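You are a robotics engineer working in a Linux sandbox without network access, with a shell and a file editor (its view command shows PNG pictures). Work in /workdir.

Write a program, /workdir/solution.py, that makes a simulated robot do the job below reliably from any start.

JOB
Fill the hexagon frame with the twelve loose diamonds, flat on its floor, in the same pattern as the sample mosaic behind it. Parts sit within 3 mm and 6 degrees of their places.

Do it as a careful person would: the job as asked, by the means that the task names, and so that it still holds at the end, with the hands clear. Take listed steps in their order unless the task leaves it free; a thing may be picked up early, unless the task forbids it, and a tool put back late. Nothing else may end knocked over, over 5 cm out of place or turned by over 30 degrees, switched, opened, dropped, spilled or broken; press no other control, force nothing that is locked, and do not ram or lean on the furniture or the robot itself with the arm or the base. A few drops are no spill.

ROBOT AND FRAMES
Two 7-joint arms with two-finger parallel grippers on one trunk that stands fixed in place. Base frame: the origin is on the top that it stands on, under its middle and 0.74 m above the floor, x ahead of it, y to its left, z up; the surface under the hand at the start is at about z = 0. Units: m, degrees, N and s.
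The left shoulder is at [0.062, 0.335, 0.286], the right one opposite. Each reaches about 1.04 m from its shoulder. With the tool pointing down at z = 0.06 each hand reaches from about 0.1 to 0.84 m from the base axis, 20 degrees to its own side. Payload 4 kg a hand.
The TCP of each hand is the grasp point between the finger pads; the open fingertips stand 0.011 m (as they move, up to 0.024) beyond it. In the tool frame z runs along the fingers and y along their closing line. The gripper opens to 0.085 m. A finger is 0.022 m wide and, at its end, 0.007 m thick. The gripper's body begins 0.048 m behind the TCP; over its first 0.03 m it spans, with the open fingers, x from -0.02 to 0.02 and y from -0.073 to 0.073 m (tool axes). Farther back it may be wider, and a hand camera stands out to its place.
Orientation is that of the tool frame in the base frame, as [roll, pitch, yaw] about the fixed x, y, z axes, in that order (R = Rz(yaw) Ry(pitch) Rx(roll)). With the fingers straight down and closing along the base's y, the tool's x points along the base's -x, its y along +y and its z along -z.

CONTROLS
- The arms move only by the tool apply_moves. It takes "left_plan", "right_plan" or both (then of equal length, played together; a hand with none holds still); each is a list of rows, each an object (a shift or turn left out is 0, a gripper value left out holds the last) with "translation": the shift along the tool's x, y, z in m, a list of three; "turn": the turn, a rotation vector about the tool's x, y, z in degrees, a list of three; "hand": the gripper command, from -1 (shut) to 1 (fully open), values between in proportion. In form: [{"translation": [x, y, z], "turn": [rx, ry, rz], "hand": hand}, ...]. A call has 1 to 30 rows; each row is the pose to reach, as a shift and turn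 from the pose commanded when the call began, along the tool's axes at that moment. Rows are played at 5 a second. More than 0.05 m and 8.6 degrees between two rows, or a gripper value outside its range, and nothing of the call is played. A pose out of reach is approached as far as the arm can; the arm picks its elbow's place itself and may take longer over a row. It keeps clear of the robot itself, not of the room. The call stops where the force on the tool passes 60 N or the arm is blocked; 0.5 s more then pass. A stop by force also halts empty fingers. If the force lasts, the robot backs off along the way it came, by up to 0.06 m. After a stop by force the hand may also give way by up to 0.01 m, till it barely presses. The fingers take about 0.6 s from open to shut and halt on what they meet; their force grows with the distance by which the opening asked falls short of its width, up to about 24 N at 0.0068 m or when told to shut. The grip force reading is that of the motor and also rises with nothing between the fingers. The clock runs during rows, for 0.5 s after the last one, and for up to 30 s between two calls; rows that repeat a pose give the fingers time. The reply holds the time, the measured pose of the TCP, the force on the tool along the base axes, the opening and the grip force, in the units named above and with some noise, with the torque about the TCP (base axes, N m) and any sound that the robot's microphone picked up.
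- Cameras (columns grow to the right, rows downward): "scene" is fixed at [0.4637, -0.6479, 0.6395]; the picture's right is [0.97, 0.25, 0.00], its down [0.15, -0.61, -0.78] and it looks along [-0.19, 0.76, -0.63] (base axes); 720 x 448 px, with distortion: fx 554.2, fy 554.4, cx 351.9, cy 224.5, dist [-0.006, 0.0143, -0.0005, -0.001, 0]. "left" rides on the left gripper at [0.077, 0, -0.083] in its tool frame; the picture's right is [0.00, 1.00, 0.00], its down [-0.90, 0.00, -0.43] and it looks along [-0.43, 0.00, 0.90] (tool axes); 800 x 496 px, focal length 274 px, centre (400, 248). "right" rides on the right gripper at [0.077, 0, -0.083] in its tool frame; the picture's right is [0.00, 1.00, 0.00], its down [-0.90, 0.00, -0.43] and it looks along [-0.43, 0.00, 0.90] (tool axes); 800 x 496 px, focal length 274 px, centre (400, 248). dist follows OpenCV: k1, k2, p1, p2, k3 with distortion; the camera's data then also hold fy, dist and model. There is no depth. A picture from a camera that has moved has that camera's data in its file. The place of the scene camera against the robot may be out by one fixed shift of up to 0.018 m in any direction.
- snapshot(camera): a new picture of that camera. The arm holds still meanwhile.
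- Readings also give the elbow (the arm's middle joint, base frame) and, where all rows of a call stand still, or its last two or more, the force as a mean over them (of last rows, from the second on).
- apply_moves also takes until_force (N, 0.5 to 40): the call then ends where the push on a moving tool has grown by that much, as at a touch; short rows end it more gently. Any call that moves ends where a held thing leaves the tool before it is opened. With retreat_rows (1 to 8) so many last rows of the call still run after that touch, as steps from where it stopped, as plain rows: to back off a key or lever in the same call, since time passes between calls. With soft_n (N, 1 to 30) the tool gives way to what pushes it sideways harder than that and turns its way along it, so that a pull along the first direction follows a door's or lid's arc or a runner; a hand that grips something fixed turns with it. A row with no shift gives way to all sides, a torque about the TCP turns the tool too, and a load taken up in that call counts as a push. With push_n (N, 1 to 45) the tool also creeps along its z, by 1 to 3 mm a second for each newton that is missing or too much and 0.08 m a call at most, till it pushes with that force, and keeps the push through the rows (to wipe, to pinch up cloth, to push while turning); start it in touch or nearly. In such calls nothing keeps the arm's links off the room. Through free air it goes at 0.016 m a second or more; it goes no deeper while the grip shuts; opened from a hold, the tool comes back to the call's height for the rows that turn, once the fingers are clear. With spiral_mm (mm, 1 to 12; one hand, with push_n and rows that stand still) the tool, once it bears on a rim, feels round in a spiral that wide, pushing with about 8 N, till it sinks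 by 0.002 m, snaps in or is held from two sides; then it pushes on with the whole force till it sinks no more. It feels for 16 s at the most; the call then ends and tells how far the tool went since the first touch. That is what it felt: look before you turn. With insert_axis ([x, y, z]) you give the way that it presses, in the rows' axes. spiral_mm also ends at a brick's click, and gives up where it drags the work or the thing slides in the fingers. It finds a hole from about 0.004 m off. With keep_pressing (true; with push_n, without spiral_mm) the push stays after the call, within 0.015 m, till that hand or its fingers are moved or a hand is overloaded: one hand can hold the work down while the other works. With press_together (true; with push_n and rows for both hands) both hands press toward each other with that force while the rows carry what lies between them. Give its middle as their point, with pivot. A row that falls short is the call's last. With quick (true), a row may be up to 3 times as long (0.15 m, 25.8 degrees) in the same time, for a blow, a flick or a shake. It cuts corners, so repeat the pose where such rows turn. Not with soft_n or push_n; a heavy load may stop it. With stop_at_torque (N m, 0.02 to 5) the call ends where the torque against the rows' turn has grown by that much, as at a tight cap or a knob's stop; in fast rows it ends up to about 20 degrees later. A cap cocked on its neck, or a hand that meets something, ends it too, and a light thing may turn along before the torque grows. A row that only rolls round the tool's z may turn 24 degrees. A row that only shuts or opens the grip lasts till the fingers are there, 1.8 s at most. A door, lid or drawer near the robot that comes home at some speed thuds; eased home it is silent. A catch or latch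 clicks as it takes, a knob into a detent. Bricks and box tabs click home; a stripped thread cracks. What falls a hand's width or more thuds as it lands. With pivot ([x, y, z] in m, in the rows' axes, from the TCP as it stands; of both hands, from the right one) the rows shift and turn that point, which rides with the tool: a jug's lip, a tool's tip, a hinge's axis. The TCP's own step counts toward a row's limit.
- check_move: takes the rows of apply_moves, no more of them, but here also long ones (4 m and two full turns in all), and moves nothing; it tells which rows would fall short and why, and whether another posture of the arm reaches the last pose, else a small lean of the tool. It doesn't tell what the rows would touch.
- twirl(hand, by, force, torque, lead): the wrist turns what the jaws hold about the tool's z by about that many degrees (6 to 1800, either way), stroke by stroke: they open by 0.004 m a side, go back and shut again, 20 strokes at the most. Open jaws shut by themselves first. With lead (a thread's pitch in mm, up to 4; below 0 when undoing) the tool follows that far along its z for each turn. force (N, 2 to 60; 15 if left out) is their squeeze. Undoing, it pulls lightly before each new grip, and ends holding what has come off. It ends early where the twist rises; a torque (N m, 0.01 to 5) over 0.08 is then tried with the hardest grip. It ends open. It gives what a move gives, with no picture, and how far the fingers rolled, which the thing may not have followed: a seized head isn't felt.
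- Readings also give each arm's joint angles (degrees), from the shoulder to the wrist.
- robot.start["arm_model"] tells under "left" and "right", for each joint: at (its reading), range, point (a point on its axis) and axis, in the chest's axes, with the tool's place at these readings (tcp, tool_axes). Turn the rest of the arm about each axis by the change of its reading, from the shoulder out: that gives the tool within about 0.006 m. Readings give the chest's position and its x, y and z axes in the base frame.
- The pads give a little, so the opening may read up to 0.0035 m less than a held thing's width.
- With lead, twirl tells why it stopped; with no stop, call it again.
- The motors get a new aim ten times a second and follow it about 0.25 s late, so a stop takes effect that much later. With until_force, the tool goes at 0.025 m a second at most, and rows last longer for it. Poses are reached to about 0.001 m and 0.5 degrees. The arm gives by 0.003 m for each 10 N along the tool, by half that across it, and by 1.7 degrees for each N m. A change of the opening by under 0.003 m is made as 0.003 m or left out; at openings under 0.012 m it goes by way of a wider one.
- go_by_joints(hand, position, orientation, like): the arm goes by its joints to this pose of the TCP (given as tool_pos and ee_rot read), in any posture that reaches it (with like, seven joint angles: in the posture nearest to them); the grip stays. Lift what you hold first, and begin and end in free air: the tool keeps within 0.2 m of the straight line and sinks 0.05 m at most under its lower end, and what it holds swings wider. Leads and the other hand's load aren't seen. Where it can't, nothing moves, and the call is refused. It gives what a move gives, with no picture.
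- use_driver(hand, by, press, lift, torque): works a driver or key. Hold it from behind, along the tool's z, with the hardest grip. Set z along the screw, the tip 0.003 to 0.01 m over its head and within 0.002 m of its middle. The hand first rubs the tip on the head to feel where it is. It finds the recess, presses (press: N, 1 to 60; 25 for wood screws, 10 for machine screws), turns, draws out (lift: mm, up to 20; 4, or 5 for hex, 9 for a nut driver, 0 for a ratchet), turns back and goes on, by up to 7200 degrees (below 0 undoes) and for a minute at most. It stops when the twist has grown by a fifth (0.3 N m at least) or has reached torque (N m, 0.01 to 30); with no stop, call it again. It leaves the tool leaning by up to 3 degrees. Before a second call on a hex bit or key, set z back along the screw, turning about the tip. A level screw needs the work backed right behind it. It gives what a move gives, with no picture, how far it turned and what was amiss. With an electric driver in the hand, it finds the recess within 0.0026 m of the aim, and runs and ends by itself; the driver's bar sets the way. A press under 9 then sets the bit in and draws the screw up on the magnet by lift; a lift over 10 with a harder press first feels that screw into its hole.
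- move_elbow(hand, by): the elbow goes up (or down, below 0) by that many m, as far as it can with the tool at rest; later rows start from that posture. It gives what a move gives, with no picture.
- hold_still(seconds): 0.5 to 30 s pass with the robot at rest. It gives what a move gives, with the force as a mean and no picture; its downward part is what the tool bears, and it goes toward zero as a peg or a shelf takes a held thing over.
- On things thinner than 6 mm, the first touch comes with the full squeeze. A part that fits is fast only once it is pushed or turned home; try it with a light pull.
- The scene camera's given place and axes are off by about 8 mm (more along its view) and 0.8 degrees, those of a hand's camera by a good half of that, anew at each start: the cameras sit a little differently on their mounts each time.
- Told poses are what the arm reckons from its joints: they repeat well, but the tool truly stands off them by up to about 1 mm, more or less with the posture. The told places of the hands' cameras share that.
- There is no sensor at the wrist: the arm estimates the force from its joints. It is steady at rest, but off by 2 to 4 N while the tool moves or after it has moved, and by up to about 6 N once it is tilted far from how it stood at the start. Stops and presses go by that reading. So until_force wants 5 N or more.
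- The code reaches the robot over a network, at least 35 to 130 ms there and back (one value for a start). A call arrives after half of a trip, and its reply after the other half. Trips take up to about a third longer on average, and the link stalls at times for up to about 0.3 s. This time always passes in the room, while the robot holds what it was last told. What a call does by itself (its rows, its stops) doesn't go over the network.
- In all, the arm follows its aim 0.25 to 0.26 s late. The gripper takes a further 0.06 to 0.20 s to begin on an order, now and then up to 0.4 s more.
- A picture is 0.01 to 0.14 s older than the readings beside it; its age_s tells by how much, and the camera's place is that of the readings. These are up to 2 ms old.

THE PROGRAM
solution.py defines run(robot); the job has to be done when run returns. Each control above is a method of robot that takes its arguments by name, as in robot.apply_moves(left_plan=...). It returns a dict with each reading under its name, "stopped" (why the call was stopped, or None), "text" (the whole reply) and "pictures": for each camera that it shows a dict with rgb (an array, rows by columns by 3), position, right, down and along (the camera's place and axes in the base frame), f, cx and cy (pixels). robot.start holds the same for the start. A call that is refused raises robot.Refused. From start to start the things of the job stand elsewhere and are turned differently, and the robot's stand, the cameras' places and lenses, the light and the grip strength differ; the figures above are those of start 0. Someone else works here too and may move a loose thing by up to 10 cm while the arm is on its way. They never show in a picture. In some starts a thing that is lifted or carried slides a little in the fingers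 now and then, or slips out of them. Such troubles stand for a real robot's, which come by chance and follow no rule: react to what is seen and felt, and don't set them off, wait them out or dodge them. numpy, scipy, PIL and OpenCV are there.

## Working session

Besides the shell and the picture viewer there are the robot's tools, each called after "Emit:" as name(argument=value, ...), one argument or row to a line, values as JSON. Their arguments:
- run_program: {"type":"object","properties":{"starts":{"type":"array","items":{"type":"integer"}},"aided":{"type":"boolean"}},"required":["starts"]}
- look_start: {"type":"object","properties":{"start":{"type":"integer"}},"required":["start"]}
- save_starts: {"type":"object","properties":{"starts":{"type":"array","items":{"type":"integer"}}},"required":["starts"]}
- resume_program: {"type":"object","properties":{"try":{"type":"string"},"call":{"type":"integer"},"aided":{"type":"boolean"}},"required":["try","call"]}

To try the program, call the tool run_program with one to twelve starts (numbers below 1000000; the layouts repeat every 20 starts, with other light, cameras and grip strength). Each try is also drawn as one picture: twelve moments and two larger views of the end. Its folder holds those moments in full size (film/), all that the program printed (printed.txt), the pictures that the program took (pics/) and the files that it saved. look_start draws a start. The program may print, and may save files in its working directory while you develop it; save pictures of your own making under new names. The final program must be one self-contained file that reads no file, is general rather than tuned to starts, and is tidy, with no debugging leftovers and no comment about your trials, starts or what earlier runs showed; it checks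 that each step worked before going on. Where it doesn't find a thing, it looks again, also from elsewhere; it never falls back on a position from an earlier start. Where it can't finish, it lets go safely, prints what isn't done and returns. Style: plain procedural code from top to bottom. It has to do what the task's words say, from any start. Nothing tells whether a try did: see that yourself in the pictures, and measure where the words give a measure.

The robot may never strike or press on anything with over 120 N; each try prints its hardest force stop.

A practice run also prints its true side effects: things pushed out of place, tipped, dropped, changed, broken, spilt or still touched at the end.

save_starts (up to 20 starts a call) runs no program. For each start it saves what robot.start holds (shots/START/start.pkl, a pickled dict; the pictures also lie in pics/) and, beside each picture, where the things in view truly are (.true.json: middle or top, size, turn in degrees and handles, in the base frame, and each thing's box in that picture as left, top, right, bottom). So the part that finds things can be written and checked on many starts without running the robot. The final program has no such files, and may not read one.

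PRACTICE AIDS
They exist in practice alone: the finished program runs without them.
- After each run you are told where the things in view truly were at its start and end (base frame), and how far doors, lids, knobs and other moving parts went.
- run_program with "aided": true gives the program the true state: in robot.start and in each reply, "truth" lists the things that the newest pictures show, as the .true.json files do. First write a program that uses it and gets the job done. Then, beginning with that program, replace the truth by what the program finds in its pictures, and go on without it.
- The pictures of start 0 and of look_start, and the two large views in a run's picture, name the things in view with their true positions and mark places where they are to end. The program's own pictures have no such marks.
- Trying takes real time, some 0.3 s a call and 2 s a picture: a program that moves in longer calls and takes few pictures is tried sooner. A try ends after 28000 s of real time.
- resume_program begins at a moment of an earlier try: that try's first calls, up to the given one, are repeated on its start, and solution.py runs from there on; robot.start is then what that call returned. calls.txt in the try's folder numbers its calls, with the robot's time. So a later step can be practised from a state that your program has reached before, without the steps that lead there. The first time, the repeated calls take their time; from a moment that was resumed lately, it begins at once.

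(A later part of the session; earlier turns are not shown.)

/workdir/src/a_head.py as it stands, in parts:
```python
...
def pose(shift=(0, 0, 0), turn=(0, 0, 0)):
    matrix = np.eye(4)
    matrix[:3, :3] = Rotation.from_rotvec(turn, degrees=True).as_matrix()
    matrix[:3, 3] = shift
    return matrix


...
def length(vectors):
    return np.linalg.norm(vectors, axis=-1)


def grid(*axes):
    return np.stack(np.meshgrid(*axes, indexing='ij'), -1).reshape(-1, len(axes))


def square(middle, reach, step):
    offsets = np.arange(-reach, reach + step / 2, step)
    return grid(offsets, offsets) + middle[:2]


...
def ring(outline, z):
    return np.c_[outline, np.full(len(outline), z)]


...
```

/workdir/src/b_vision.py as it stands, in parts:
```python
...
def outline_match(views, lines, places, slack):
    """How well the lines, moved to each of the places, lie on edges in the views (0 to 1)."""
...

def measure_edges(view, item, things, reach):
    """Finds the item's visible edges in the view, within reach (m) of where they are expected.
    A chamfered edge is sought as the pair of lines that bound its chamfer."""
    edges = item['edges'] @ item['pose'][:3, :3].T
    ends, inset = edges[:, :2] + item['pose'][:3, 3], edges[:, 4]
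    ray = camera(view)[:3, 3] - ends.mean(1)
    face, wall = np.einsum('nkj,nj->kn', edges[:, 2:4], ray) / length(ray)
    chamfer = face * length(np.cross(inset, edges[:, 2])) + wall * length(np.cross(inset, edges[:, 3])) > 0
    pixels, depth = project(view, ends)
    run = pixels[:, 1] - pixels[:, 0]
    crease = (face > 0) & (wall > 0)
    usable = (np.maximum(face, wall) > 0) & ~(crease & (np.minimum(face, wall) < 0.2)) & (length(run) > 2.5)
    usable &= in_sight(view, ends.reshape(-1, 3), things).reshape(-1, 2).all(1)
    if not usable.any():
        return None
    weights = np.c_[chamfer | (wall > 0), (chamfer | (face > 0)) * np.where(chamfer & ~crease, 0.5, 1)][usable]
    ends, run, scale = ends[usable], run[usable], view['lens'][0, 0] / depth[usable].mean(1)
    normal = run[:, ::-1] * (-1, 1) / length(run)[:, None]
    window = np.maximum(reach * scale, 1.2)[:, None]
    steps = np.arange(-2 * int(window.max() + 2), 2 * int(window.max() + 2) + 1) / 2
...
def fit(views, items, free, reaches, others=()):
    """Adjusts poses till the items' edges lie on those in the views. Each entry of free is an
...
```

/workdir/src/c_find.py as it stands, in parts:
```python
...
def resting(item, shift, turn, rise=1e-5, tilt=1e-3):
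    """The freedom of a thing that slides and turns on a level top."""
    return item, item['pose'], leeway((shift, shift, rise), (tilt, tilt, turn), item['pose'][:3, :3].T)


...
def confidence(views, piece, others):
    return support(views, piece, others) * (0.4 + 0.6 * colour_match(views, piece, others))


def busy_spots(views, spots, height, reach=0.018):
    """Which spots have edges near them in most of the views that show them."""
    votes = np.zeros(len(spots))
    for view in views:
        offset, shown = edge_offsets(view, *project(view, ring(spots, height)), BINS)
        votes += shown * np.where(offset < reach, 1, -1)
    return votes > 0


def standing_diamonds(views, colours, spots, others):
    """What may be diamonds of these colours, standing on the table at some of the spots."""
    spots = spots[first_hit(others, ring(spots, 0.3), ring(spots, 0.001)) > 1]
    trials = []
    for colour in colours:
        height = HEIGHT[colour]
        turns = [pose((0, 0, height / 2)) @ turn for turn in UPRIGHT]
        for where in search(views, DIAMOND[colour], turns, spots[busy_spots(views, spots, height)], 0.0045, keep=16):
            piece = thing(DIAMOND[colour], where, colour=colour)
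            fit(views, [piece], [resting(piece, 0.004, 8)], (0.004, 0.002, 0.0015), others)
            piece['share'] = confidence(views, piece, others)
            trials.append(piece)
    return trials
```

View /workdir/dev/m.jpg

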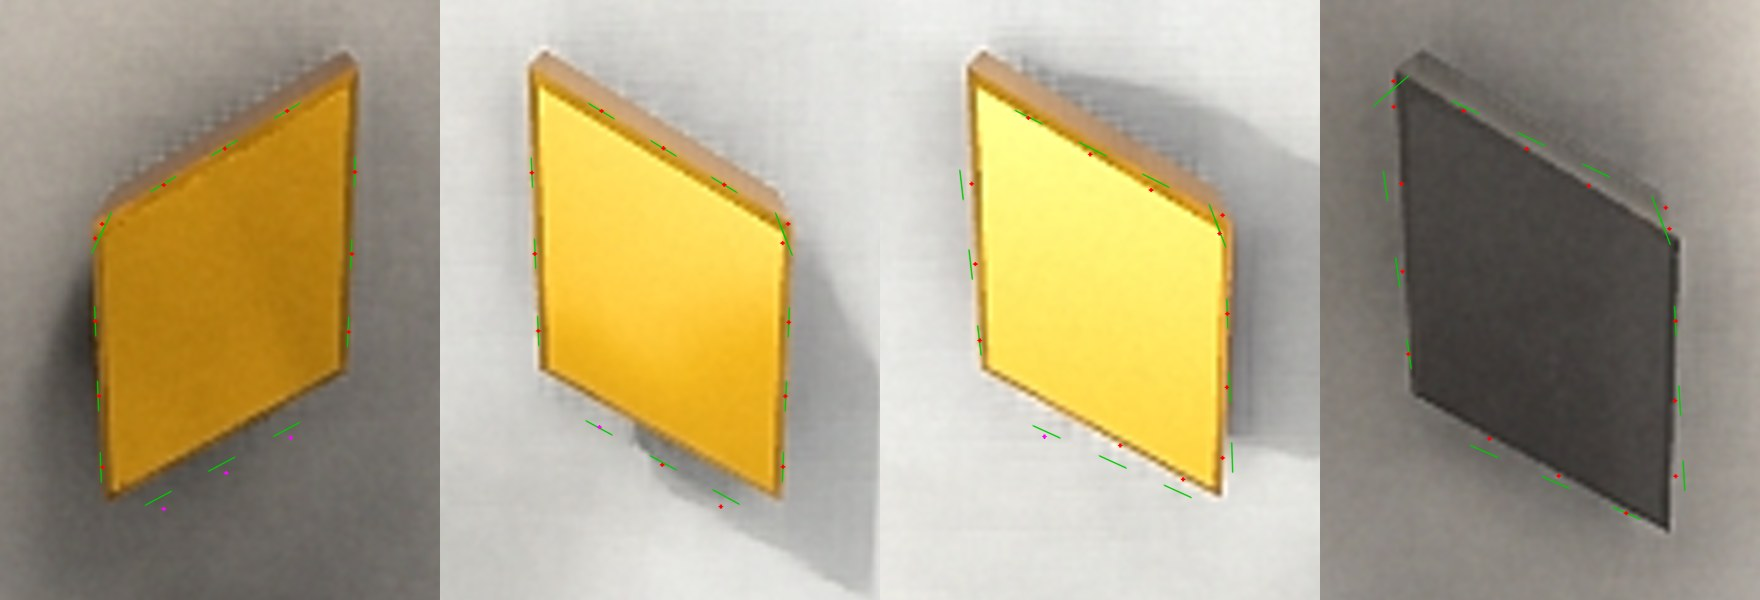

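```bash
cd /workdir; python3 - <<'E'
s=open('src/b_vision.py').read()
s=s.replace("np.minimum(face, wall) < 0.2","np.minimum(face, wall) < 0.1")
s=s.replace('''def measure_edges(''','''def nudge(views, item, shifts, turns, slack):
    """Moves the item by that one of the shifts and turns (base axes) with which it matches best."""
    start, best = item['pose'], -1
    for turn in turns:
        axes = pose(turn=turn)[:3, :3] @ start[:3, :3]
        match = outline_match(views, item['lines'] @ axes.T, start[:3, 3] + shifts, slack)
        match -= 2 * length(shifts) + 0.001 * length(turn)
        if match.max() > best:
            best, item['pose'] = match.max(), pose(start[:3, 3] + shifts[match.argmax()])
            item['pose'][:3, :3] = axes


def measure_edges(''')
open('src/b_vision.py','w').write(s)
s=open('src/c_find.py').read()
s=s.replace('''            fit(views, [piece], [resting(piece, 0.004, 8)], (0.004, 0.002, 0.0015), others)
            piece['share'] = confidence(views, piece, others)
            trials.append(piece)
    return trials
''','''            piece['share'] = track(views, piece, others)
            trials.append(piece)
    return trials
''')
s=s.replace('''def busy_spots(''','''def track(views, piece, others):
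    """Corrects the pose of a piece that may have slid a little, and tells how sure it then is."""
    nudge(views, piece, ring(square(np.zeros(2), 0.005, 0.001), 0), grid([0], [0], np.arange(-7.5, 8, 2.5)), 0.002)
    fit(views, [piece], [resting(piece, 0.002, 3)], (0.0015, 0.001), others)
    return confidence(views, piece, others)


def busy_spots(''')
open('src/c_find.py','w').write(s)
E
python3 dev/t.py | cut -c1-150
```

```text
14 r beige 0.65 0.87 over-open[-1.34  0.06] | -0.3 -0.0  0.5 -1.0 0.86 | -0.1 -0.0  0.4 -0.6 0.85 | -0.2  0.0  0.4 -0.8 0.73 |  0.0 -0.0  0.2 -0.6 0.8
14 r beige 0.82 0.90 over-open[-0.37 -0.18] |  0.0  0.1  0.3 -0.6 0.89 |  0.3  0.0  0.0 -0.3 0.84 |  0.1  0.1  0.3 -0.2 0.92 |  0.1  0.1  0.2 -0.4 0.9
14 l beige 0.79 0.85 over-open[-0.07  0.42] |  0.3 -0.0 -0.2 -0.6 0.84 | -0.0 -0.0  0.2 -0.9 0.85 |  0.4 -0.1 -0.3 -0.4 0.84 |  0.4 -0.1 -0.3 -0.5 0.8
14 l beige 0.83 0.91 over-open[-0.1  -0.01] |  0.0 -0.0  0.3 -1.1 0.88 | -0.2 -0.1  0.6 -1.0 0.84 | -0.0 -0.1  0.4 -1.1 0.86 |  0.1 -0.1  0.4 -1.0 0.8
14 l gold  0.75 0.91 over-open[0.25 0.07] | -0.5 -0.1  0.8 -0.4 0.90 | -0.3 -0.1  0.4 -0.5 0.90 | -0.1 -0.0  0.4 -0.2 0.90 | -0.0  0.0  0.5 -0.1 0.89
14 r gold  0.82 0.92 over-open[-0.17  0.1 ] | -0.1 -0.1  1.1 -0.5 0.91 | -0.0 -0.0  0.9 -0.5 0.92 |  0.4  0.1  0.4 -0.4 0.86 |  0.3  0.0  0.5 -0.4 0.8
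14 r gold  0.80 0.92 over-open[0.28 0.05] | -0.4 -0.1  0.7 -0.5 0.92 | -0.3 -0.0  0.6 -0.4 0.92 | -0.2 -0.0  0.5 -0.2 0.87 | -0.0  0.0  0.2 -0.3 0.89
14 r gold  0.72 0.91 over-open[-0.05  0.08] | -0.8 -0.0  0.6 -0.7 0.90 | -0.9 -0.0  0.7 -0.8 0.89 | -0.8  0.0  0.6 -0.7 0.89 | -0.8 -0.0  0.7 -0.5 0.8
14 r black 0.93 0.90 over-open[0.21 0.08] |  0.0  0.0  0.2 -0.3 0.89 | -0.1  0.0  0.4 -0.4 0.89 |  0.1 -0.0  0.2 -0.2 0.90 |  0.1  0.0  0.1 -0.2 0.89
14 r black 0.90 0.84 over-open[-0.09  0.11] | -0.2  0.1  0.7 -0.3 0.85 | -0.2  0.0  0.7 -0.3 0.89 | -0.1  0.0  0.5 -0.2 0.89 | -0.2  0.0  0.5 -0.4 0.9
14 l black 0.83 0.87 over-open[0.13 0.  ] |  0.1  0.1 -0.1  0.1 0.84 |  0.2  0.0 -0.1  0.0 0.89 |  0.4  0.1 -0.3  0.1 0.90 |  0.4  0.0 -0.4  0.2 0.90
14 l black 0.86 0.93 over-open[-0.04 -0.13] | -0.1  0.0  0.1 -0.4 0.90 | -0.2 -0.0  0.2 -0.4 0.90 | -0.2 -0.1  0.3 -0.3 0.89 | -0.0 -0.0  0.2 -0.0 0.8
10 l beige 0.79 0.82 over-open[-0.05  0.13] |  0.2  0.0 -0.3 -1.8 0.83 | -0.3 -0.0  0.6 -1.1 0.71 | -0.1 -0.1  0.6 -0.6 0.75 |  0.7 -0.2 -0.4 -0.2 0.7
10 l beige 0.76 0.74 over-open[-0.78  0.24] |  0.0  0.0 -0.2 -1.0 0.76 | -0.2 -0.0 -0.4 -1.6 0.76 |  0.5  0.3 -0.4  0.2 0.78 |  0.5  0.2 -0.5 -0.3 0.7
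10 l beige 0.78 0.64 over-open[-0.61 -0.06] | -0.3 -0.1  0.6 -1.0 0.75 | -1.0 -0.1  1.5 -0.8 0.68 |  0.0  0.1  0.4  0.1 0.68 |  0.6 -0.1 -0.6 -0.0 0.7
10 l gold  0.55 0.84 over-open[ 0.36 -0.08] | -0.9  0.2  2.2 -1.1 0.84 | -1.1  0.1  2.3 -1.1 0.88 |  0.4  0.2  0.8  0.6 0.81 |  0.6  0.2  0.4  0.7 0.8
10 r gold  0.78 0.92 over-open[ 0.74 -0.4 ] | -0.1  0.2  0.1 -0.5 0.92 | -0.0  0.2 -0.1 -0.5 0.93 |  0.1 -0.0 -0.1 -0.3 0.90 |  0.2  0.1 -0.3 -0.4 0.9
10 r gold  0.80 0.92 over-open[ 0.49 -0.63] | -0.1  0.1 -0.1 -0.5 0.91 | -0.3  0.2 -0.1 -0.6 0.92 |  0.1  0.1 -0.4 -0.3 0.91 | -0.0  0.0 -0.2 -0.3 0.9
10 l black 0.81 0.78 over-open[-0.41 -0.04] | -0.7  0.2  1.0 -0.2 0.77 | -1.3  0.1  1.9 -0.4 0.82 | -0.8  0.1  1.4  0.1 0.83 | -0.4  0.0  0.9  0.1 0.8
10 l black 0.72 0.88 over-open[-0.01  0.34] |  0.3 -0.1  1.4 -0.2 0.86 | -0.0 -0.1  1.9 -0.2 0.86 |  0.5 -0.0  1.4  0.4 0.80 |  0.7 -0.1  1.3  0.6 0.8
```

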